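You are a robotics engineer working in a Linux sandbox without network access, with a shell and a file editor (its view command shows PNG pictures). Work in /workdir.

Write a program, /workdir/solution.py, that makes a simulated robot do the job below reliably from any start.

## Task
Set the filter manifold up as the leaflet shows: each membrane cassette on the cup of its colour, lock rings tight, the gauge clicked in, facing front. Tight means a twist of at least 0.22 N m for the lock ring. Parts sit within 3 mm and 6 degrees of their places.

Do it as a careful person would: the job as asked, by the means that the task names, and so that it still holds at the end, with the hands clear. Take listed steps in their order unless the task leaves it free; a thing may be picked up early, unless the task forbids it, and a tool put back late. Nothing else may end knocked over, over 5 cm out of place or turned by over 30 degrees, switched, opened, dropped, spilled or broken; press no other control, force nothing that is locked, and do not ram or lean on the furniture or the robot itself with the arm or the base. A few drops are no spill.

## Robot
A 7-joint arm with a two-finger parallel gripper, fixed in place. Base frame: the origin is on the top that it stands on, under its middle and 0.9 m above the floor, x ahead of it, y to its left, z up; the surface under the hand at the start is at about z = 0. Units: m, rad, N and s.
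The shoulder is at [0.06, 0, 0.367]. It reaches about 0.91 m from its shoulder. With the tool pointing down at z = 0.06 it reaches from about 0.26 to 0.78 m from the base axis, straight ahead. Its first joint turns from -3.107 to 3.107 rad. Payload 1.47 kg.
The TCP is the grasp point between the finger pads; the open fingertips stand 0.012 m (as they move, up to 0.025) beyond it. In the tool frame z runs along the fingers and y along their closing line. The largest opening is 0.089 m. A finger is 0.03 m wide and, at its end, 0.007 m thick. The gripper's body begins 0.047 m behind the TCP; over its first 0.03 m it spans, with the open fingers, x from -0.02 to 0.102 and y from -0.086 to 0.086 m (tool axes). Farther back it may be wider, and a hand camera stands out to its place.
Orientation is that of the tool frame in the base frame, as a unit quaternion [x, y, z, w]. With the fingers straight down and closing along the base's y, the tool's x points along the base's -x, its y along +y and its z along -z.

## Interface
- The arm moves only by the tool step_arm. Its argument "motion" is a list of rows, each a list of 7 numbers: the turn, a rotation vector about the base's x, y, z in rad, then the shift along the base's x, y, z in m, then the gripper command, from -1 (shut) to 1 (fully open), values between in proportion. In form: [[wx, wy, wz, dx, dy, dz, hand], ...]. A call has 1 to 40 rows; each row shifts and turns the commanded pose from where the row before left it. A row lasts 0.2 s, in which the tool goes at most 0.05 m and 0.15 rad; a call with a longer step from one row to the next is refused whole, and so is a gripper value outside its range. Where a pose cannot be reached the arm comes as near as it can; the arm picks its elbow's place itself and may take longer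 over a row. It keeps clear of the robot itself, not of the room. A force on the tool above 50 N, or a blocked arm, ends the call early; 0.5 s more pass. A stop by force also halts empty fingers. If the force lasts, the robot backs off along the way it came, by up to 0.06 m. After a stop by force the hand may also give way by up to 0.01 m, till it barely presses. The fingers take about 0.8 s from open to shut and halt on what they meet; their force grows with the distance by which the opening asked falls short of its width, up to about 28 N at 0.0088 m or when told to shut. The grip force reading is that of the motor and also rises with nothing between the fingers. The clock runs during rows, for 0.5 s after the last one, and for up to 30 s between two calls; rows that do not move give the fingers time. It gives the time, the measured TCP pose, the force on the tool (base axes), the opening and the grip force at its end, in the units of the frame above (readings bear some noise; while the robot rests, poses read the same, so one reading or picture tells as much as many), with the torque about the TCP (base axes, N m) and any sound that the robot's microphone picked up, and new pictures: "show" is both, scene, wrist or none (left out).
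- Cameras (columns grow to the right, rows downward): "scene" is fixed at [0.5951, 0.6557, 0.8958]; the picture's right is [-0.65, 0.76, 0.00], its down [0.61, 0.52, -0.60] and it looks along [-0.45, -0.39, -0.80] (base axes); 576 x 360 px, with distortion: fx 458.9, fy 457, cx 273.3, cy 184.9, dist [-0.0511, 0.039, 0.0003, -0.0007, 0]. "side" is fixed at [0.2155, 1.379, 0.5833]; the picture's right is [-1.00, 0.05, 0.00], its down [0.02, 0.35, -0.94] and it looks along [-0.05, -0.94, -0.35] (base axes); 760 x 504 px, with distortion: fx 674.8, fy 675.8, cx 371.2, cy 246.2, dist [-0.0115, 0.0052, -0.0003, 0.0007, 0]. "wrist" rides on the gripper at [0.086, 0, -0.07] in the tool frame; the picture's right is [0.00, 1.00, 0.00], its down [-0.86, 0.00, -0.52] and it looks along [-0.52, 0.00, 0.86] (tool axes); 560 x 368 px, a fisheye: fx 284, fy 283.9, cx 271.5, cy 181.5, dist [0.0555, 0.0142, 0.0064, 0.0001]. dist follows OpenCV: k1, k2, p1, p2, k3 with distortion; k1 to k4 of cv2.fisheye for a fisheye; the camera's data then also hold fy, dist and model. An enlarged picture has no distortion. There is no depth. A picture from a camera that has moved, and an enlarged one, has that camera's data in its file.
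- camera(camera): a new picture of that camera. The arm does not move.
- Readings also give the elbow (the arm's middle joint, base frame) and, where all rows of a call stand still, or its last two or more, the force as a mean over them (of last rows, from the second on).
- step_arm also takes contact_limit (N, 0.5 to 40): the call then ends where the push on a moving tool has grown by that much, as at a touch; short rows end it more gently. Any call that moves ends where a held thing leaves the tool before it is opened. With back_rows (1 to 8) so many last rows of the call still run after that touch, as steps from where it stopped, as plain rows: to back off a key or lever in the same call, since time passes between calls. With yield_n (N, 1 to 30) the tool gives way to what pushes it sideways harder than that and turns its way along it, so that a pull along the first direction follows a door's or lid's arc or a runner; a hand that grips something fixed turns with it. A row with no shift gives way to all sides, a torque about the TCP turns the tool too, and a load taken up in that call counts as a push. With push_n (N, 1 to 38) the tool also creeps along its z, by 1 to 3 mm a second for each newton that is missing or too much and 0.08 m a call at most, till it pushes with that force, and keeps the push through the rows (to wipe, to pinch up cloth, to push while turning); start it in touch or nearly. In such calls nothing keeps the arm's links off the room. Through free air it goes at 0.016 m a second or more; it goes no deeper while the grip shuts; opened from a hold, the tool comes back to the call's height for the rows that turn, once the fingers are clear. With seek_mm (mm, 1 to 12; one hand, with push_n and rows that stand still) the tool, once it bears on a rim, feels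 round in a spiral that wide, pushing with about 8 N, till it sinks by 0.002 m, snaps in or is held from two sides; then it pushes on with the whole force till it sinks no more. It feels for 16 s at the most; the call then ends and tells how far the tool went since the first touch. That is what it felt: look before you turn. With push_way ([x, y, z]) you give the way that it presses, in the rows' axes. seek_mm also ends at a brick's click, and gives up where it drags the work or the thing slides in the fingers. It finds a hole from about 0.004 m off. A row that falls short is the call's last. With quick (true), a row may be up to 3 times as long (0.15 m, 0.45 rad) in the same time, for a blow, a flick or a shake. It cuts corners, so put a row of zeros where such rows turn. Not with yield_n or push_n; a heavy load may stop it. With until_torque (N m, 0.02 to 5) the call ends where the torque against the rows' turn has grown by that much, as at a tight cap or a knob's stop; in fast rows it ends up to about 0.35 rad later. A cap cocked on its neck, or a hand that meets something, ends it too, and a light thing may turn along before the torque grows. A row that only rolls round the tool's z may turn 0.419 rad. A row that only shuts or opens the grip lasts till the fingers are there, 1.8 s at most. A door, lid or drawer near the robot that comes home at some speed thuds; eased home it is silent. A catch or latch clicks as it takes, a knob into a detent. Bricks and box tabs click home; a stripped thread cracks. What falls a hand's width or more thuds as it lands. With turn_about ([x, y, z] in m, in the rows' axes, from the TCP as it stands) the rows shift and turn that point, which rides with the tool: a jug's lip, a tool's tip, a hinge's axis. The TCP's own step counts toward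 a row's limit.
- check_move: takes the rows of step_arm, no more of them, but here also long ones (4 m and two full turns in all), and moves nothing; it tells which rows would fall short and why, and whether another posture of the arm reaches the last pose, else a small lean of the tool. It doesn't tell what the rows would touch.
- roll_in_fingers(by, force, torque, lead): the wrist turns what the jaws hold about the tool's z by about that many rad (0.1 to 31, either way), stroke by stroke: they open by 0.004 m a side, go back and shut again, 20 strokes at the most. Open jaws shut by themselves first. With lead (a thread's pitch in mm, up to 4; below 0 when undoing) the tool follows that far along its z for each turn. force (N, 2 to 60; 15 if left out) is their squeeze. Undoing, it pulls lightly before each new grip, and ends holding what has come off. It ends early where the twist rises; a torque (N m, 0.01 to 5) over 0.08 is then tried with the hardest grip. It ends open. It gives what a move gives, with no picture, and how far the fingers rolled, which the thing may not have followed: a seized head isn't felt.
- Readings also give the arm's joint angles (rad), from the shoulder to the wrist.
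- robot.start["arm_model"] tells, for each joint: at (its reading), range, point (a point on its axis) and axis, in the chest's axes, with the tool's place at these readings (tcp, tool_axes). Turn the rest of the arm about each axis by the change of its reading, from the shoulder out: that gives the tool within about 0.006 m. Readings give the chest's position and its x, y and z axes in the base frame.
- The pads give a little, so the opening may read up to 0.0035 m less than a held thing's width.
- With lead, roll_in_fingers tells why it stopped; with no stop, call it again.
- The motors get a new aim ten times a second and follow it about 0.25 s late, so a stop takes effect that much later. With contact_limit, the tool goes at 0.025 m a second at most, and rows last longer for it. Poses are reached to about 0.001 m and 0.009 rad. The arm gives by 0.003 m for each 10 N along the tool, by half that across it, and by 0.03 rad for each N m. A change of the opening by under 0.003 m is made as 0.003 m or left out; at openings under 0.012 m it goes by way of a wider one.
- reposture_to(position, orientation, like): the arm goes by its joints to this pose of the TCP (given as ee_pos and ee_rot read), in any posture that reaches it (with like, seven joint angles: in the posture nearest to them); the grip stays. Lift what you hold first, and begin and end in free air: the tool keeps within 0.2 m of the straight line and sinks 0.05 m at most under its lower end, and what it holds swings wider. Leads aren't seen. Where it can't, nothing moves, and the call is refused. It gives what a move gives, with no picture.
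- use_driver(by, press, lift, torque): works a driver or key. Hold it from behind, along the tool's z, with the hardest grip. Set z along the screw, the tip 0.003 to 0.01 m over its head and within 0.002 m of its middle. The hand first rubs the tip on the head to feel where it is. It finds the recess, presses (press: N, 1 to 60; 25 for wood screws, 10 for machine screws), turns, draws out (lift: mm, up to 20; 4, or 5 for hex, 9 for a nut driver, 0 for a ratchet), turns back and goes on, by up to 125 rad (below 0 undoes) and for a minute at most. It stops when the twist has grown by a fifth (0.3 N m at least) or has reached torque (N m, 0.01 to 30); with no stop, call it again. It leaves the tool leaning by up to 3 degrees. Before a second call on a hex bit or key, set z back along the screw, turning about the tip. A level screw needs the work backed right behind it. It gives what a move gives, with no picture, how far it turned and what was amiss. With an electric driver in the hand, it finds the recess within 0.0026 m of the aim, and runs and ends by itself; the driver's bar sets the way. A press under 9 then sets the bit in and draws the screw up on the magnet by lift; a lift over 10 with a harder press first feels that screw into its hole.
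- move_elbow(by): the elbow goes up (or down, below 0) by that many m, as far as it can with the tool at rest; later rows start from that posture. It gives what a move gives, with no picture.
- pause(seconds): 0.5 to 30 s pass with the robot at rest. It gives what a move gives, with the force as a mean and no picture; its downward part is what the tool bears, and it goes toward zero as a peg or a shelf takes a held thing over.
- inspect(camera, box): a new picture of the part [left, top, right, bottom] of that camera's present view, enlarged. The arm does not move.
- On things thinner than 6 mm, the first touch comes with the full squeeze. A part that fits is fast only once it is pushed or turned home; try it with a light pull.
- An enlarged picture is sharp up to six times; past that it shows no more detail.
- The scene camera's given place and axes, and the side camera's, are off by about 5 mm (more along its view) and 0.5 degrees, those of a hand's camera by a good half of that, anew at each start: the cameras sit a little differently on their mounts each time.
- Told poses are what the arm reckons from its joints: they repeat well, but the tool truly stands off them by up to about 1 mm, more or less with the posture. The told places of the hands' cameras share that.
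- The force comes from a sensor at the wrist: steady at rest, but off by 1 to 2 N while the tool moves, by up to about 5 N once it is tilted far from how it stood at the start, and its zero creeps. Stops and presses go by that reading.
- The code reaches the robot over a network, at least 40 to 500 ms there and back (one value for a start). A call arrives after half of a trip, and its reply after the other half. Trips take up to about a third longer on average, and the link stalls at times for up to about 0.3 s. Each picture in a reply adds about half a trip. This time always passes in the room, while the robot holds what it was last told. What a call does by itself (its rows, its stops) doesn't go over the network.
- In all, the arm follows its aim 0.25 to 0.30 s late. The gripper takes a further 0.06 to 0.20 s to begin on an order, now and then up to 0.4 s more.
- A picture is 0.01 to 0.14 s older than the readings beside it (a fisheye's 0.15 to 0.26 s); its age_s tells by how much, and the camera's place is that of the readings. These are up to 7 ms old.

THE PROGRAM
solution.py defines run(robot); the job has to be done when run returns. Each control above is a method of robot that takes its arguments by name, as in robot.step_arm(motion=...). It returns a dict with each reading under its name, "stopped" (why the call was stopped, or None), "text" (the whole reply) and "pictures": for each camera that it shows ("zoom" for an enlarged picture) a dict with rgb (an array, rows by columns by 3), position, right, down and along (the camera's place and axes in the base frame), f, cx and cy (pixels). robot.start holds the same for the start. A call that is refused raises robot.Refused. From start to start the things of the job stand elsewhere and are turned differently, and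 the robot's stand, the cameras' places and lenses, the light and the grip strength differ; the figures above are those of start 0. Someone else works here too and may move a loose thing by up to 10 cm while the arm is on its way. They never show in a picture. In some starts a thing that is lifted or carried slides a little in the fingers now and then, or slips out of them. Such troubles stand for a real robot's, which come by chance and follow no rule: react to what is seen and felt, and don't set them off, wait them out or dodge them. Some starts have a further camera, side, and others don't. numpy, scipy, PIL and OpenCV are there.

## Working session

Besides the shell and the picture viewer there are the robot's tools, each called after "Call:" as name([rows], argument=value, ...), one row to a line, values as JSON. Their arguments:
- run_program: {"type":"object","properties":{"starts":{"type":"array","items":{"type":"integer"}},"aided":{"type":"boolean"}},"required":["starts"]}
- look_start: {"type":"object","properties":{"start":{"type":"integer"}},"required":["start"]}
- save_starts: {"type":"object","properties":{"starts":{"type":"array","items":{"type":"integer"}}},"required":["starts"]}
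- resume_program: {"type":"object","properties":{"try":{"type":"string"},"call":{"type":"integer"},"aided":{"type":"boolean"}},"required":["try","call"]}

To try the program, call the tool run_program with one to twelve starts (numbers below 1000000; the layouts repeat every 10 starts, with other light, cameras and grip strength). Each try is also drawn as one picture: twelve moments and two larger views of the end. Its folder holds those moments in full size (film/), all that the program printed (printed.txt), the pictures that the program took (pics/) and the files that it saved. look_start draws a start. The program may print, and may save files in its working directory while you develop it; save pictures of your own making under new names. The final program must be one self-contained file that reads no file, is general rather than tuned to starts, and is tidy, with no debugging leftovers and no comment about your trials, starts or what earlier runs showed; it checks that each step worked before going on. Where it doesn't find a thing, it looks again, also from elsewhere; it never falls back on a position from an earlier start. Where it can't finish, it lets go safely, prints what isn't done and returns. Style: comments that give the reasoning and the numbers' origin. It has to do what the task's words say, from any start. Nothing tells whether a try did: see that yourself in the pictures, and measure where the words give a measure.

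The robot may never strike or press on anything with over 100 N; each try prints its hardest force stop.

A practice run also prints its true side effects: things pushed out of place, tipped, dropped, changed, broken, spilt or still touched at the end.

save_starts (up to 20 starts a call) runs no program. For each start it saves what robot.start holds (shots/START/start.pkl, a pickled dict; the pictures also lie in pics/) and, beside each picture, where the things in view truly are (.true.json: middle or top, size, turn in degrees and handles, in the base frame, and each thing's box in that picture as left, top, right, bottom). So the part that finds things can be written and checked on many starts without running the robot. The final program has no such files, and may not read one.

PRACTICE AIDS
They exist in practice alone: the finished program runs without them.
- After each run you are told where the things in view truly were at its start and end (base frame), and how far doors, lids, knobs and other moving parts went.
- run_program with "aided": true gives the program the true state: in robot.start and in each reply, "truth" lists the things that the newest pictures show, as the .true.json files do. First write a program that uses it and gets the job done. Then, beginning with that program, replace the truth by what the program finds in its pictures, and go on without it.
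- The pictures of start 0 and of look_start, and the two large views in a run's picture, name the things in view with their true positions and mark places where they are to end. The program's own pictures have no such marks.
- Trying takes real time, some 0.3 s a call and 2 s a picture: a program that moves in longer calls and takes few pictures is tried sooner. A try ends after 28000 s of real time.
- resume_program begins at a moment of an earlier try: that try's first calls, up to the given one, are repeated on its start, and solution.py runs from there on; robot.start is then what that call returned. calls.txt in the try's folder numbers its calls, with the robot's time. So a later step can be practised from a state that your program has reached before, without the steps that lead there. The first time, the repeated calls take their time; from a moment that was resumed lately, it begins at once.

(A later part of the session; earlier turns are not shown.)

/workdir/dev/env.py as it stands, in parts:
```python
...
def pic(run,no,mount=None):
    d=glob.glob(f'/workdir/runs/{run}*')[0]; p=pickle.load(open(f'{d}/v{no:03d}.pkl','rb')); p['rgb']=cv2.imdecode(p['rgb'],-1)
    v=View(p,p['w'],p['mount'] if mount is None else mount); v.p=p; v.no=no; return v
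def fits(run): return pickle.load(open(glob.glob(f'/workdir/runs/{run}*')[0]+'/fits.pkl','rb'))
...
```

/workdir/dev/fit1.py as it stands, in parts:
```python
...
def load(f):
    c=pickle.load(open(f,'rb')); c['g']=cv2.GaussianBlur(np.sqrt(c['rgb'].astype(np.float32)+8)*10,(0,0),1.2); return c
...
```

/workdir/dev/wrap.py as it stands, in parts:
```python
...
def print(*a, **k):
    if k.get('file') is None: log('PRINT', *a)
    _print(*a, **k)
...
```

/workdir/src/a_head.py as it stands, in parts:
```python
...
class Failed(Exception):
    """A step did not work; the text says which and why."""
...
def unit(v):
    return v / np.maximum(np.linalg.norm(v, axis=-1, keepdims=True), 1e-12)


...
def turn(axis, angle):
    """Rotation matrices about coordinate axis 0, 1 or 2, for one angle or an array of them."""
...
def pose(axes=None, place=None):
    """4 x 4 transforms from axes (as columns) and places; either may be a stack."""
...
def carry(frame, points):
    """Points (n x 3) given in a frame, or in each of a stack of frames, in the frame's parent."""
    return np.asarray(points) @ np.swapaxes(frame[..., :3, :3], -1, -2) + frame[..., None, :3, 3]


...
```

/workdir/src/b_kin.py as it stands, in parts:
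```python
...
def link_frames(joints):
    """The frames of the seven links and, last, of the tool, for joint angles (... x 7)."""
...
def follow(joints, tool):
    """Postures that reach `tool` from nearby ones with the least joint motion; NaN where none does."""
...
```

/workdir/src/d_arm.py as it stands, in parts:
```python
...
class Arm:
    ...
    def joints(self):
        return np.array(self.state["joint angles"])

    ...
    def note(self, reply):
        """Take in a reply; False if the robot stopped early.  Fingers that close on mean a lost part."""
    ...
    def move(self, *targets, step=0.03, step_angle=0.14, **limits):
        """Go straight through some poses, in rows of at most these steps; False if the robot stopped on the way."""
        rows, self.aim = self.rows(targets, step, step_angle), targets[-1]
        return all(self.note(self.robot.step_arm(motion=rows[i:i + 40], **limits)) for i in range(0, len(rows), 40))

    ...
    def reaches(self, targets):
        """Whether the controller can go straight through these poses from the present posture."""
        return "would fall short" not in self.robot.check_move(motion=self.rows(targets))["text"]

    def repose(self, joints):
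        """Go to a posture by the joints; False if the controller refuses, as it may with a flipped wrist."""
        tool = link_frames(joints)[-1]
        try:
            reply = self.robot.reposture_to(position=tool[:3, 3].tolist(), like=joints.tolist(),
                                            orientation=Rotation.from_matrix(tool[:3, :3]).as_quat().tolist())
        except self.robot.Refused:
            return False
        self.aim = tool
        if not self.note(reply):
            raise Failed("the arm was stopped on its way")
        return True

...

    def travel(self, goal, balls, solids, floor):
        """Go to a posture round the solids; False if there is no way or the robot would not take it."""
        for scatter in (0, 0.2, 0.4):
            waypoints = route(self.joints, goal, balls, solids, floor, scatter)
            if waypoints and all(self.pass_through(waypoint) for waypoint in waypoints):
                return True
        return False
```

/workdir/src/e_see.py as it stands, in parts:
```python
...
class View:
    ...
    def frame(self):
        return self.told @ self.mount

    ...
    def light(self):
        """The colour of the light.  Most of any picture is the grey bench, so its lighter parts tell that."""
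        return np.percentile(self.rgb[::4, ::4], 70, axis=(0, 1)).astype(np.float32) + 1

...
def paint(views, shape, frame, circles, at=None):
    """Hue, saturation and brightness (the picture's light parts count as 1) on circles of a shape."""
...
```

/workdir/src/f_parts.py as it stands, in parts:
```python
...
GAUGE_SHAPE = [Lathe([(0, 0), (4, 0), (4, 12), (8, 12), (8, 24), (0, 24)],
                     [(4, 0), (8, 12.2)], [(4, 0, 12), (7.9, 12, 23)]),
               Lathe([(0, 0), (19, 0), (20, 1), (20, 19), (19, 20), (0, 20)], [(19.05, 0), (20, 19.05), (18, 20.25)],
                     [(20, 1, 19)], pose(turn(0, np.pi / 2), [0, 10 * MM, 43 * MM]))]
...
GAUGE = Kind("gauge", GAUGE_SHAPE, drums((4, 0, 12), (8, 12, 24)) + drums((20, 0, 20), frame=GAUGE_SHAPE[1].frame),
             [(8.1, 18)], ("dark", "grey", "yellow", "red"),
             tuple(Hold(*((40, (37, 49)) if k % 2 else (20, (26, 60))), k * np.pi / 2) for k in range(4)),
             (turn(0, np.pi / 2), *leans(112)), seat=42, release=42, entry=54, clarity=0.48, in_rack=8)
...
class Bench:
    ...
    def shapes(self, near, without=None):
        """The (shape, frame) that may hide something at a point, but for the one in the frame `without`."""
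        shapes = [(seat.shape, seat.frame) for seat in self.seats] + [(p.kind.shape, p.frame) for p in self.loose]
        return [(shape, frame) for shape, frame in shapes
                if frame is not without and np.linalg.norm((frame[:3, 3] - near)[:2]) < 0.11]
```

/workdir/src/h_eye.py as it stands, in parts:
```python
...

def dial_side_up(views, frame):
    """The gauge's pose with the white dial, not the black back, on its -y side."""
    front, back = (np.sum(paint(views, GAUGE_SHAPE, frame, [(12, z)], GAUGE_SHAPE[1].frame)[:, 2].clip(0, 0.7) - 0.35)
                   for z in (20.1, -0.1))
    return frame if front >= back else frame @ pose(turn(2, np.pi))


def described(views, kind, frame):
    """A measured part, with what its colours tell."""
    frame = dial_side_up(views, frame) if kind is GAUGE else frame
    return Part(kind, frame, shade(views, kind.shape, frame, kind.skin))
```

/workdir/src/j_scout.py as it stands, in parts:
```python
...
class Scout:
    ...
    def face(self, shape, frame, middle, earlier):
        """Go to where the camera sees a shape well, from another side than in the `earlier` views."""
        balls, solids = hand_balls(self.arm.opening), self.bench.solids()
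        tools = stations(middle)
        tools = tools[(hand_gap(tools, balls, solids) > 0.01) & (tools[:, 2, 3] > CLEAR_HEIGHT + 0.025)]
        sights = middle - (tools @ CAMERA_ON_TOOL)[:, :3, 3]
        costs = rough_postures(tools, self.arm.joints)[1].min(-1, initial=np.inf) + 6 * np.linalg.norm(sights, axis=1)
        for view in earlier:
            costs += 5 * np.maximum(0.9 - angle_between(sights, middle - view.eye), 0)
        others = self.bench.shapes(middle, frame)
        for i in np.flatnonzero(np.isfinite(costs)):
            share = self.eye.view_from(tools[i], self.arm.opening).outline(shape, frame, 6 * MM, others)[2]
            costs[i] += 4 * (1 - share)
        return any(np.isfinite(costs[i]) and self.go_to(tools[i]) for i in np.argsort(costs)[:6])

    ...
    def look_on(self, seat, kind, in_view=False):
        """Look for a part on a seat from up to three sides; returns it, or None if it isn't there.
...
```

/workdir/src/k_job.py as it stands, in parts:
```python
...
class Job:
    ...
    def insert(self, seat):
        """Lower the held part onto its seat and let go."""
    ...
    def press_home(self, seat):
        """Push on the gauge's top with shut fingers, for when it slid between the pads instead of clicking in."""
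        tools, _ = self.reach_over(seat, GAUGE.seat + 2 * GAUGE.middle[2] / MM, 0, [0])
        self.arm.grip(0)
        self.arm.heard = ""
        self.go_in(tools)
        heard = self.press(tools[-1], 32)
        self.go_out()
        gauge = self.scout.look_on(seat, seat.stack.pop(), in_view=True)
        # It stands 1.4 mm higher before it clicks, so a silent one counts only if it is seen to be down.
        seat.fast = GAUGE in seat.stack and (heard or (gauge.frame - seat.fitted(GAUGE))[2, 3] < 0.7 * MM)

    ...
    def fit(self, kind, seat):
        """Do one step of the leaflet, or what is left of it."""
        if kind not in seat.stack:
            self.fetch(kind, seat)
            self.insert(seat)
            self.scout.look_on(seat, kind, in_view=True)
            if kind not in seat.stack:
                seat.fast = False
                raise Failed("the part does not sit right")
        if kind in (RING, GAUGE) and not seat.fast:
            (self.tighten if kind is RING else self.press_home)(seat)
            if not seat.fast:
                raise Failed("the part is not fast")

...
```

```bash
cd /workdir
python - <<'E'
s=open('src/d_arm.py').read()
a=s.index('    def repose(self'); b=s.index('    def travel(self')
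s=s[:a]+'''    def repose(self, joints, splits=3):
        """Go to a posture by the joints; False if the controller will not.

        It refuses a way on which a held part would rock, but takes it in shorter pieces.
        """
        tool = link_frames(joints)[-1]
        try:
            reply = self.robot.reposture_to(position=tool[:3, 3].tolist(), like=joints.tolist(),
                                            orientation=Rotation.from_matrix(tool[:3, :3]).as_quat().tolist())
        except self.robot.Refused:
            if not splits:
                return self.glide(joints)
            return self.repose((self.joints + joints) / 2, splits - 1) and self.repose(joints, splits - 1)
        self.aim = tool
        if not self.note(reply):
            raise Failed("the arm was stopped on its way")
        return True

    def glide(self, joints):
        """Take the tool the same way by plain rows, which is gentler.  The controller then places the elbow
        itself, so this is done only where following the tool leads to about the same posture."""
        count = int((np.abs(joints - self.joints) / np.r_[[0.2] * 6, 0.4]).max()) + 1
        tools, followed = link_frames(np.linspace(self.joints, joints, count + 1)[1:])[-1], self.joints
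        for tool in tools:
            followed = follow(np.nan_to_num(followed), tool)
        if not (np.abs(followed - joints).max() < 0.5 and self.reaches(tools)):
            return False
        if not self.move(*tools):
            raise Failed("the arm was stopped on its way")
        return True

    def pass_through(self, waypoint):
        """Go straight to a posture; a part is carried gently, so that it isn't flung far if it slips.

        The controller does not know the room, so it gets legs so short that they leave it no choice of its own.
        """
        if self.holding and self.glide(waypoint) and np.abs(waypoint - self.joints).max() < 0.35:
            return True
        legs = int((np.abs(waypoint - self.joints) / [1.2, 0.8, 1.2, 0.8, 1.6, 1.2, 6.2]).max()) + 1
        return all(self.repose(joints) for joints in np.linspace(self.joints, waypoint, legs + 1)[1:])

'''+s[b:]
open('src/d_arm.py','w').write(s)
E
cat > dev/t.py <<'E'
exec(open('/workdir/dev/env.py').read())
rows=[]
for d in sorted(glob.glob('runs/03[67]_*')):
    if not glob.glob(d+'/fits.pkl'): continue
    F=[f for f in pickle.load(open(d+'/fits.pkl','rb')) if f['kind']=='gauge' and f['q']>.5]
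    best={}
    for f in F:
        for n in f['views']:
            if n not in best or f['q']>best[n]['q']: best[n]=f
    for n,f in best.items():
        v=pic(d[5:],n); T=[t for t in v.p['truth'] if 'gauge' in t['name']]
        if not T or T[0].get('tilt',0)>10: continue
        fr=f['frame']; yaw=np.arctan2(fr[1,0],fr[0,0])
        if np.cos(yaw-np.radians(T[0]['yaw']))<0: fr=fr@pose(turn(2,np.pi))
        c=unit(v.eye-carry(fr,[[0,0,.043]])[0])@fr[:3,1]
        p=paint([v],GAUGE_SHAPE,fr,[(12,20.1 if c<0 else -0.1)],GAUGE_SHAPE[1].frame)[:,2]
        rim=paint([v],GAUGE_SHAPE,fr,[(20.2,10)],GAUGE_SHAPE[1].frame)[:,2]
        if len(p)>3: rows.append((c,np.median(p),np.median(p)*v.light.mean(),np.median(rim) if len(rim) else 0,len(p),d[9:],n))
R=np.array([r[:5] for r in rows]); print(len(R))
for lo,hi in ((-1,-.4),(-.4,-.2),(-.2,-.1),(-.1,0),(0,.1),(.1,.2),(.2,.4),(.4,1)):
    m=(R[:,0]>lo)&(R[:,0]<=hi)
    if m.any(): print(lo,hi,m.sum(),'rel',np.percentile(R[m,1],[0,10,50,90,100]).round(2),'raw',np.percentile(R[m,2],[0,10,50,90,100]).round(),'rim',np.percentile(R[m,3],[0,50,100]).round(2))
E
python dev/t.py
```

```text
25
-1 -0.4 2 rel [1.1  1.11 1.12 1.14 1.14] raw [187. 190. 201. 212. 215.] rim [0.33 0.33 0.34]
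-0.4 -0.2 5 rel [0.9  0.95 1.03 1.08 1.09] raw [137. 148. 182. 196. 204.] rim [0.3  0.33 0.34]
-0.2 -0.1 1 rel [1.01 1.01 1.01 1.01 1.01] raw [175. 175. 175. 175. 175.] rim [0.31 0.31 0.31]
0 0.1 2 rel [0.37 0.37 0.38 0.4  0.4 ] raw [49. 49. 50. 50. 50.] rim [0.27 0.29 0.32]
0.1 0.2 1 rel [0.44 0.44 0.44 0.44 0.44] raw [64. 64. 64. 64. 64.] rim [0.31 0.31 0.31]
0.2 0.4 3 rel [0.28 0.29 0.29 0.44 0.47] raw [44. 44. 46. 57. 60.] rim [0.3  0.31 0.42]
0.4 1 11 rel [0.22 0.24 0.25 0.34 0.38] raw [28. 35. 37. 44. 49.] rim [0.37 0.4  0.71]
```

```bash
cd /workdir; python - <<'E'
import sys,re; sys.path.insert(0,'/workdir/dev'); from sub import sub
s=open('src/h_eye.py').read(); a=s.index('def dial_side_up'); b=s.index('def described')
s=s[:a]+'''def dial_side_up(views, frame):
    """The gauge's pose with the dial on its -y side.  The dial's brightness is over 0.9, the back's under 0.5."""
    front, back = (np.sum(paint(views, GAUGE_SHAPE, frame, [(12, z)], GAUGE_SHAPE[1].frame)[:, 2].clip(0.4, 1) - 0.7)
                   for z in (20.1, -0.1))
    return frame if front >= back else frame @ pose(turn(2, np.pi))


'''+s[b:]
open('src/h_eye.py','w').write(s)
sub('j','''        others = self.bench.shapes(middle, frame)
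        for i in np.flatnonzero''','''        if shape is GAUGE_SHAPE:  # from the side, its dial can't be told from its back
            costs += 12 * np.maximum(0.4 - np.abs(unit(sights) @ frame[:3, 1]), 0)
        others = self.bench.shapes(middle, frame)
        for i in np.flatnonzero''')
sub('k','''            self.scout.look_on(seat, kind, in_view=True)
''','''            self.scout.look_on(seat, kind, in_view=kind is not GAUGE)
''')
sub('k',"gauge = self.scout.look_on(seat, seat.stack.pop(), in_view=True)","gauge = self.scout.look_on(seat, seat.stack.pop())")
E
for r in 45 57 49; do echo "-- $r"; sed -n '/=== fit gauge/,$p' runs/037_start$r/log.txt | grep "measure_part\|locate_held\|transfer\|go_in\|press\|look_on" | cut -c1-200 | head -16; done
```

```text
-- 45
[640 1154s] transfer gauge lean 30 width 20 cost 1.1 seat (4s)
[646 1167s]    fit measure_part/locate [110] q 0.57 at [192.1 -26.    8.1] tilt 0.1 gauge err [ 0.2 -1.  -0.4] truetilt 0
[647 1167s] transfer gauge lean 15 width 20 cost 1.8 seat (4s)
[653 1175s]    fit measure_part/locate [111] q 0.35 at [191.8 -29.4   8. ] tilt 0.2 gauge err [-0.1 -4.4 -0.5] truetilt 0
[653 1175s] transfer gauge lean 15 width 20 cost 1.7 seat (3s)
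[659 1183s]    fit measure_part/locate [112] q 0.41 at [191.9 -30.    8. ] tilt 0.1 gauge err [-0.1 -5.  -0.5] truetilt 0
[660 1183s] transfer gauge lean 15 width 20 cost 1.4 seat (3s)
[667 1199s]    fit measure_part/locate [113] q 0.68 at [192.7 -25.    7.8] tilt 0.1 gauge err [ 0.6 -0.  -0.7] truetilt 0
[667 1199s] transfer gauge lean 15 width 20 cost 1.0 seat (3s)
[671 1206s]    fit measure_part/locate [114] q 0.67 at [192.6 -25.4   7.6] tilt 0.0 gauge err [ 0.6 -0.4 -0.9] truetilt 0
[672 1206s] transfer gauge lean 45 width 20 cost 1.5 seat (3s)
[680 1224s]    fit measure_part/locate [115] q 0.63 at [192.5 -26.    8.1] tilt 0.0 gauge err [ 0.5 -1.  -0.4] truetilt 0
[681 1224s] transfer gauge lean 15 width 20 cost 2.2 seat (3s)
[687 1233s] transfer gauge lean 30 width 20 cost 1.2 seat (3s)
[691 1243s]    fit measure_part/locate [116] q 0.67 at [192.2 -26.3   7.9] tilt 0.3 gauge err [ 0.2 -1.2 -0.6] truetilt 0
[692 1243s] transfer gauge lean 45 width 20 cost 1.9 seat (2s)
-- 57
[638 1040s] transfer gauge lean 0 width 20 cost 0.1 seat (1s)
[643 1046s]    fit measure_part/locate [111] q 0.56 at [ 130.  -365.8    8.3] tilt 0.3 gauge err [-0.8 -0.9 -0.2] truetilt 0
[646 1051s] go_in short -0.3 F [0.6, 0.0, 0.7] miss [-0.1 -0.4] (0s)
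[651 1056s]    locate_held [112] q 0.66 moved [0.1 0.6 0.7] tilt 0.1 gauge err [-0.6 -0.1  1.1] truetilt 0 (1s)
[658 1066s]    locate_held [113] q 0.39 moved [0.1 8.6 5.3] tilt 16.7 gauge err [ 0.8 -1.   7.9] truetilt 1 (1s)
[666 1076s]    locate_held [115] q 0.55 moved [ 2.6 -1.  -8.5] tilt 1.3 gauge err [ 2.8 -2.2 -0.8] truetilt 17 (1s)
[670 1079s]    locate_held [116] q 0.62 moved [-0.1  0.  -0. ] tilt 0.1 gauge err [ 2.8 -3.2 -0.8] truetilt 19 (0s)
[673 1083s] go_in short 10.4 F [0.7, -0.1, 1.8] miss [-0.1 -1.5] (0s)
[681 1091s]    locate_held [117] q 0.71 moved [-0.3  0.   0.4] tilt 0.3 gauge err [ 3.1 -1.4 -0.8] truetilt 19 (0s)
[684 1096s] go_in short 10.6 F [0.8, -0.1, 1.3] miss [-0.3  1.4] (0s)
[692 1102s]    locate_held [118] q 0.56 moved [-0.1 -0.   0.1] tilt 0.3 gauge err [ 3.8 -0.9 -0.6] truetilt 19 (1s)
[695 1107s] go_in short 10.7 F [0.8, 0.0, 1.5] miss [-0.1  0. ] (0s)
[704 1115s]    locate_held [119] q 0.63 moved [ 0.  0. -0.] tilt 0.2 gauge err [ 4.  -0.9 -0.2] truetilt 19 (1s)
[707 1120s] go_in short 10.7 F [0.9, -0.2, 1.7] miss [-0.2  0. ] (0s)
[718 1130s]    locate_held [120] q 0.62 moved [ 0.1 -0.  -0.1] tilt 0.2 gauge err [ 2.8 -2.6 -0.8] truetilt 19 (0s)
[721 1134s] go_in short 10.8 F [0.7, 0.2, 2.2] miss [-0.6  0.2] (0s)
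-- 49
[748 1358s] transfer gauge lean 15 width 20 cost 1.2 seat (3s)
[759 1382s]    fit measure_part/locate [113] q 0.63 at [ 178.7 -162.     7.7] tilt 0.1 gauge err [-0.3 -0.  -0.8] truetilt 0
[762 1388s] go_in short -0.0 F [-0.2, -0.1, -0.2] miss [-0.4 -0.6] (0s)
[767 1394s]    locate_held [114] q 0.62 moved [0.1 0.  0.2] tilt 0.3 gauge err [-0.   0.7 -0.1] truetilt 0 (1s)
[777 1410s]    locate_held [115] q 0.44 moved [ 0.1  1.1 -2.8] tilt 0.2 gauge err [-0.6  1.1 -2.6] truetilt 0 (1s)
[781 1416s] go_in short 9.2 F [-0.1, 1.0, 0.3] miss [-0.4 -0.5] (0s)
[783 1421s] press True sunk 1.5 F [-0.4, 0.7, 0.5] (0s)
[789 1427s]    fit look_on/locate_seated [117] q 0.63 at [165.5 143.2  41.1] tilt 0.7 gauge err [-0.6  0.8 -1.4] truetilt 0
[789 1427s] look_on port gauge sits True gauge grey mid [165.4 142.8  72.6] tilt 0.7 gauge err [-0.6  0.8 -1.4] truetilt 0 local [-0.9  0.  41.3] (0s)
```

```bash
cd /workdir; wc -l src/*; cat dev/build.sh; cat dev/env.py
```

```text
    85 src/a_head.py
    85 src/b_kin.py
   209 src/c_body.py
   114 src/d_arm.py
   288 src/e_see.py
   283 src/f_parts.py
   161 src/g_survey.py
   204 src/h_eye.py
   200 src/i_plan.py
   273 src/j_scout.py
   350 src/k_job.py
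  2252 total
#!/bin/bash
# build.sh [dev] : concatenates the sources; with "dev" the logging wrapper is appended
cd /workdir; cat src/[a-y]_*.py > solution.py
if [ "$1" = dev ]; then cat dev/wrap.py >> solution.py; shift; for f in "$@"; do cat $f >> solution.py; done; fi
python -m pyflakes solution.py 2>/dev/null; python -c "import ast;ast.parse(open('/workdir/solution.py').read())"
import pickle,glob,json,sys,time
sys.path.insert(0,'/workdir/dev'); from mont import mont; import L
exec(''.join(open(f).read() for f in sorted(glob.glob('/workdir/src/[a-y]_*.py'))))
np.set_printoptions(precision=4,suppress=True,linewidth=200)
def zview(f,mount):
    c=pickle.load(open(f,'rb')); return View(c,c['w'],mount)
def overlay(v,items,k=1,spacing=1.5*MM,others=()):
    im=cv2.resize(v.rgb[...,::-1].copy(),None,fx=k,fy=k,interpolation=cv2.INTER_CUBIC)
    for shape,frame in items:
        P,n,s=v.outline(shape,frame,spacing,others)
        for u in v.project(P): cv2.circle(im,tuple(int(round(a*8)) for a in (u+.5)*k-.5),8,(0,255,0),-1,cv2.LINE_AA,3)
    return im

def survey(n,mount=None): return [View(p,p['width'],pose() if mount is None else mount) for p in pickle.load(open(L.SURV[n],'rb'))]
def pic(run,no,mount=None):
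    d=glob.glob(f'/workdir/runs/{run}*')[0]; p=pickle.load(open(f'{d}/v{no:03d}.pkl','rb')); p['rgb']=cv2.imdecode(p['rgb'],-1)
    v=View(p,p['w'],p['mount'] if mount is None else mount); v.p=p; v.no=no; return v
def fits(run): return pickle.load(open(glob.glob(f'/workdir/runs/{run}*')[0]+'/fits.pkl','rb'))
def show(ims,cols=4,size=380):
    cv2.imwrite('/workdir/dev/v.png',mont([cv2.resize(i,None,fx=size/max(i.shape),fy=size/max(i.shape),interpolation=cv2.INTER_AREA) for i in ims],cols))
KINDS={k.name:k for k in ORDER}
_w=open('/workdir/dev/wrap.py').read(); exec(_w[_w.index('def _load'):_w.index('_fit = Job.fit')])
class _FakeRobot:
    class Refused(Exception): pass
def job_from(f):
    S=pickle.load(open(glob.glob('/workdir/runs/'+f)[0],'rb')); r=_FakeRobot(); t=link_frames(S['joints'])[-1]
    r.start={'ee_pos':t[:3,3],'ee_rot':Rotation.from_matrix(t[:3,:3]).as_quat(),'joint angles':S['joints'],'grip_width':S['opening']}
    r.camera=lambda camera:{'pictures':{'wrist':dict(S['lens'],rgb=np.zeros((368,560,3),np.uint8))}}
    j=Job(r); _load(j,S); return j,S
```

```bash
cd /workdir; cat src/k_job.py
```

```text
# ---------------------------------------------------------------------------------------------
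# Picking, putting and tightening.
# ---------------------------------------------------------------------------------------------
TOUCH = 7.0  # N; the force reading wanders by 2 N while the tool moves
TIGHT = 0.36  # N m; well over the 0.22 asked for, as readings scatter, and under the 0.5 that the pads pass on
PATIENCE = 10  # troubles in a row


@dataclass(eq=False)
class Held:
    part: Part
    hold: Hold
    grasp: np.ndarray


class Job:
    def __init__(self, robot):
        self.bench = Bench()
        self.arm = Arm(robot)
        self.eye = Eye(self.arm, self.bench)
        self.scout = Scout(self.arm, self.eye, self.bench)
        self.planner = Planner(self.arm, self.eye, self.bench)
        self.held = None
        self.way_out = []  # tool poses that lead from where the hand works back into free air

    def travel(self, joints, tool):
        """Go to the hover posture for a tool pose."""
        balls = hand_balls(self.arm.opening)
        if self.held:
            balls = np.r_[balls, as_balls(carry(np.linalg.inv(self.held.grasp), self.held.part.kind.corners))]
        arrived = self.arm.travel(joints, balls, self.bench.solids(), CLEAR_HEIGHT)
        if not arrived:
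            self.planner.refused.append(tool)
        return arrived

    def go_in(self, tools, step=4 * MM):
        """From the hover down to the last pose, feeling for contact; returns how far short it stopped."""
        self.way_out = [tools[-2], tools[0]]
        if self.arm.move(tools[-2], step=5 * MM, contact_limit=TOUCH):
            self.arm.move(tools[-1], step=step, contact_limit=TOUCH)
        if "blocked" in str(self.arm.state["stopped"]):
            self.planner.refused.append(tools[-1])
        return self.arm.tool[2, 3] - tools[-1][2, 3]

    def go_out(self):
        while self.way_out:
            if self.arm.tool[2, 3] < self.way_out[0][2, 3] - MM:
                feeling = dict(contact_limit=20) if self.held and len(self.way_out) > 1 else {}
                if not self.arm.move(self.way_out[0], step=8 * MM, **feeling) and feeling:
                    self.ease()
                    self.let_go()
                    raise Failed("the part is caught")
            del self.way_out[0]

    def ease(self):
        """Take the load off the arm, which would spring by 3 mm for each 10 N when the fingers open."""
        self.arm.move(shifted(self.arm.aim, (self.arm.tool - self.arm.aim)[2, 3] * UP))

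    def squeeze(self, hold):
        self.arm.grip(hold.width * MM - SQUEEZE)
        if abs(self.arm.width - hold.width * MM) > 4 * MM:  # the pads give by up to 3.5 mm
            self.arm.grip(hold.width * MM + 2 * FINGER_GAP)
            raise Failed("the fingers did not close on the part")

    def let_go(self):
        hold, self.held, self.arm.holding = self.held.hold, None, None
        self.arm.grip(hold.width * MM + 2 * RELEASE_GAP)

    def measure_part(self, part):
        """Measure a loose part from the hover; returns the change of its pose, or None if it isn't there."""
        view = self.eye.close(part.middle, part.kind.size + 0.012)
        others = self.bench.shapes(part.middle, part.frame)
        frame, quality = locate([view], part.kind, part.frame, 9, others, np.radians([0, -8, 8]))
        if quality < 0.65 * part.kind.clarity:
            return None
        change, part.frame = frame @ np.linalg.inv(part.frame), frame
        return change

    def measure_grasp(self):
        kind, grasp = self.held.part.kind, self.held.grasp
        view = self.eye.close(carry(self.arm.tool @ np.linalg.inv(grasp), [kind.middle])[0], kind.size + 0.02)
        frame, quality = locate_held(view, kind, view.tool @ np.linalg.inv(grasp))
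        if quality > 0.5 * kind.clarity:
            self.held.grasp = np.linalg.inv(frame) @ view.tool

    def pick(self, part, goal):
        """Take a part in a grasp that also serves at the goal; False if there is no such grasp."""
        for _ in range(8):
            plan = self.planner.transfer(part, part_stop(part), goal)
            if not plan:
                return False
            hold, grasp, leg = plan
            self.arm.grip(hold.width * MM + 2 * FINGER_GAP)
            if not self.travel(leg.joints, leg.tools[-1]):
                continue
            change = self.measure_part(part)
            if change is None:
                self.planner.refused.append(leg.tools[-1])
                self.bench.loose.remove(part)
                raise Failed("the part is not seen where it was")
            tools = change @ leg.tools
            if np.abs(tools - leg.tools)[-1, :3, 3].max() > 3 * MM:
                continue
            if not self.arm.reaches(tools[2:]):
                self.planner.refused.append(leg.tools[-1])
                continue
            self.bench.loose.remove(part)
            if self.go_in(tools) > 2 * MM:
                self.planner.refused.append(leg.tools[-1])
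                raise Failed("the fingers met something on the way to the part")
            self.squeeze(hold)
            self.held, self.arm.holding = Held(part, hold, grasp), self.arm.width
            self.go_out()
            self.measure_grasp()
            return True
        raise Failed("the part could not be reached")

    def bring(self, stop):
        """Carry the held part over a stop; returns the way in and the part's pose there, or None if there is no way."""
        for _ in range(8):
            leg = self.planner.leg(self.held.part, self.held.hold, self.held.grasp, stop)
            if not leg:
                break
            if not self.travel(leg.joints, leg.tools[-1]):
                continue
            self.measure_grasp()
            frame = leg.frame
            if stop.seat:
                in_hand = (self.held.part.kind.shape, self.arm.tool @ np.linalg.inv(self.held.grasp))
                if not self.scout.measure_seat(stop.seat, in_hand):
                    self.planner.refused.append(leg.tools[-1])
                    raise Failed("the seat is not seen where it was")
                frame = pose(frame[:3, :3], stop.seat.place_of(self.held.part.kind.release)[:3, 3])
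            tools = way_in(frame @ self.held.grasp, stop.rise)
            if np.abs((tools - leg.tools)[-1] * [1, 1, 1, 20]).max() > 0.07:  # 4 degrees or 3.5 mm: plan anew
                continue
            if self.arm.reaches(tools[2:]):
                return tools, frame
            self.planner.refused.append(leg.tools[-1])
        return None

    def park(self, stops):
        """Put the held part down at the first of some stops that takes it."""
        for stop in stops:
            way = self.bring(stop)
            if way and self.go_in(way[0]) < 4 * MM:
                self.bench.add(Part(self.held.part.kind, way[1], self.held.part.shade))
                self.let_go()
                return self.go_out()
            self.go_out()
        raise Failed("no place was found to put the part down")

    def fetch(self, kind, seat):
        """Get a part for this seat into the hand, putting it down and taking it anew if no one grasp will do.

        The outermost go first, which makes room for those beside the stand.
        """
        goal = seat_stop(kind, seat)
        for _ in range(4):
            parts = [p for p in self.bench.loose if p.kind is kind and (kind is not CASSETTE or p.shade == seat.name)]
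            if not parts:
                raise Failed("the part has not been found")
            parts.sort(key=lambda part: (part.frame[2, 3] < 0.04, -np.linalg.norm(part.middle - SHOULDER)))
            if any(self.pick(part, goal) for part in parts):
                return
            ways = ((part, stop) for part in parts for stop in self.planner.parkings(part))
            stop = next((stop for part, stop in ways if self.pick(part, stop)), None)
            if not stop:
                break
            self.park([stop, *self.planner.parkings(self.held.part)])
        raise Failed("no grasp was found that brings the part to its seat")

    def insert(self, seat):
        """Lower the held part onto its seat and let go."""
        kind = self.held.part.kind
        for _ in range(3):
            way = self.bring(seat_stop(kind, seat))
            if not way:
                raise Failed("the part can't be brought to its seat as it is held")
            tools, self.arm.heard = way[0], ""
            tools[-1, 2, 3] -= 1.2 * MM  # to be sure of reaching the seat despite the errors in height
            if self.go_in(tools, 3 * MM) > 1.7 * MM and self.planner.untried(tools[-1]):
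                # It may stand on a chamfer, which guides it under a firmer push.
                self.arm.move(shifted(tools[-1], -2 * MM * UP), step=2 * MM, contact_limit=2 * TOUCH)
            if self.arm.tool[2, 3] - tools[-1, 2, 3] < 4.2 * MM:
                if kind is GAUGE:
                    seat.fast = self.press(tools[-1], 24)
                self.ease()
                self.let_go()
                return self.go_out()
            self.go_out()
        raise Failed("the part would not go onto its seat")

    def press(self, tool, force):
        """Push the gauge on till it is heard to click.  That takes up to 20 N, under which the arm gives by 6 mm."""
        if "snap" not in self.arm.heard:
            self.arm.move(shifted(tool, -force * 0.4 * MM * UP), step=1.5 * MM, contact_limit=force)
        return "snap" in self.arm.heard

    def reach_over(self, seat, tips, width, lengths):
        """Hover over a seat for an upright stroke (see Planner.stroke); returns its way in and its angle."""
        self.arm.grip(width * MM + 2 * FINGER_GAP)
        for _ in range(8):
            plan = self.planner.stroke(seat, tips, width, lengths)
            if not plan:
                break
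            (start, angle, joints), before = plan, seat.frame
            sweep = start @ pose(turn(2, np.linspace(0, angle, 4)))
            if self.travel(joints, start) and self.arm.reaches(sweep) and self.scout.measure_seat(seat):
                start = shifted(start, (seat.frame - before)[:3, 3])
                return [shifted(start, height * UP) for height in (HOVER, 0.02, 0)], angle
            self.planner.refused.append(start)
        raise Failed("the hand found no way down onto the seat")

    def press_home(self, seat):
        """Push on the gauge's top with shut fingers, for when it slid between the pads instead of clicking in."""
        tools, _ = self.reach_over(seat, GAUGE.seat + 2 * GAUGE.middle[2] / MM, 0, [0])
        self.arm.grip(0)
        self.arm.heard = ""
        self.go_in(tools)
        heard = self.press(tools[-1], 32)
        self.go_out()
        gauge = self.scout.look_on(seat, seat.stack.pop())
        # It stands 1.4 mm higher before it clicks, so a silent one counts only if it is seen to be down.
        seat.fast = GAUGE in seat.stack and (heard or (gauge.frame - seat.fitted(GAUGE))[2, 3] < 0.7 * MM)

    def tighten(self, seat):
        """Screw a lock ring down and nip it up.

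        The pads take what will be its top 7 mm, which keeps the palm 2 mm above the funnel.
        """
        hold = RING.holds[0]
        tools, angle = self.reach_over(seat, RING.seat + 24, hold.width, [12, 9, 6, 4, 2])
        if self.go_in(tools) > 2 * MM:
            raise Failed("the fingers met something on the way to the ring")
        try:
            twist = self.screw(tools[-1], angle)
        finally:
            self.arm.grip(hold.width * MM + 2 * RELEASE_GAP)
            self.way_out = [shifted(self.arm.aim, HOVER * UP)]
        self.go_out()
        ring = self.scout.look_on(seat, seat.stack.pop(), in_view=True)
        seat.fast = RING in seat.stack and twist > 0.27 and (ring.frame - seat.place_of(RING.seat))[2, 3] < 2 * MM

    def screw(self, start, angle):
        """Turn a ring clockwise in strokes; returns the greatest twist that it was felt to bear.

        The thread takes 19 rad at 0.03 N m; then the twist rises by 0.8 N m a rad.  So the ring is run down
        till the twist rises, and then turned in steps that add 0.06 N m each.  The reading chatters, so three
        of them are averaged.  If it no longer rises, the pads are slipping.
        """
        def turned():
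            return (0.3 - rotation_vector(self.arm.aim[:3, :3] @ start[:3, :3].T)[2]) % (2 * np.pi) - 0.3

        def turn_to(goal, **limits):  # by way of the middle, so that the way round is never in doubt
            return self.arm.move(*start @ pose(turn(2, [(turned() + goal) / 2, goal])), **limits)

        hold, twists, greatest = RING.holds[0], None, 0.0
        for _ in range(int(28 / angle) + 2):
            self.arm.rest()
            zero = self.arm.state["ft_torque"][2]
            self.squeeze(hold)
            while turned() < angle - 0.08:
                if twists is None:
                    twists = None if turn_to(angle, step_angle=0.11, until_torque=0.15) else [0.0, 0.0]
                    continue
                self.arm.move(start @ pose(turn(2, turned() + 0.08)))
                twists.append(self.arm.state["ft_torque"][2] - zero)
                greatest = max(greatest, np.mean(twists[-3:]))
                if greatest > TIGHT or len(twists) > 25:
                    return greatest
                if len(twists) > 8 and np.mean(twists[-5:]) < 0.1:  # it was only a rough spot
                    twists = None
            self.arm.grip(hold.width * MM + 2 * RELEASE_GAP)
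            turn_to(0, step_angle=0.4)
        return greatest

    def fit(self, kind, seat):
        """Do one step of the leaflet, or what is left of it."""
        if kind not in seat.stack:
            self.fetch(kind, seat)
            self.insert(seat)
            self.scout.look_on(seat, kind, in_view=kind is not GAUGE)
            if kind not in seat.stack:
                seat.fast = False
                raise Failed("the part does not sit right")
        if kind in (RING, GAUGE) and not seat.fast:
            (self.tighten if kind is RING else self.press_home)(seat)
            if not seat.fast:
                raise Failed("the part is not fast")

    def regain(self, place, kind, seat):
        """After a trouble at a place in some step: get clear, free the hand and find out how things stand."""
        self.go_out()
        if self.held:
            self.park(self.planner.parkings(self.held.part))
        if self.bench.missing(kind) and kind not in seat.stack and np.linalg.norm((place - seat.middle)[:2]) < 0.06:
            self.scout.look_on(seat, kind)
        self.scout.audit(place)
        self.scout.search(place)

    def work(self):
        """Take the leaflet's steps in their order, each time the first that isn't done."""
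        self.scout.survey()
        troubles, place = 0, None
        while self.bench.steps_left():
            kind, seat = self.bench.steps_left()[0]
            try:
                if place is not None:
                    self.regain(place, kind, seat)
                    place = None
                else:
                    self.fit(kind, seat)
                    troubles, self.planner.refused = 0, []
            except Failed as trouble:
                print(f"{kind.name} ({seat.name}): {trouble}")
                troubles += 1
                if place is None or isinstance(trouble, Slipped):
                    place = self.arm.tool[:3, 3]
                if isinstance(trouble, Slipped):
                    self.let_go()
                if troubles > PATIENCE:
                    raise Failed("too many troubles in a row") from trouble

    def leave(self):
        """Get the hand clear.  A part that is still in it is lowered till it touches something, and let go."""
        if self.held:
            here = self.arm.aim
            self.arm.holding = None
            self.arm.move(shifted(here, -here[2, 3] * UP), step=4 * MM, contact_limit=TOUCH)
            self.let_go()
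            self.way_out = self.way_out or [here]
        self.go_out()
        raised = shifted(self.arm.aim, 0.05 * UP)
        if self.arm.reaches([raised]):
            self.arm.move(raised, contact_limit=2 * TOUCH)


def run(robot):
    job = Job(robot)
    try:
        job.work()
    except (Failed, robot.Refused) as trouble:
        left = ", ".join(f"{kind.name} ({seat.name})" for kind, seat in job.bench.steps_left())
        print(f"Stopped: {trouble}.  Not done: {left or 'the whole job'}.")
    else:
        print("The manifold is set up.")
    job.leave()
```

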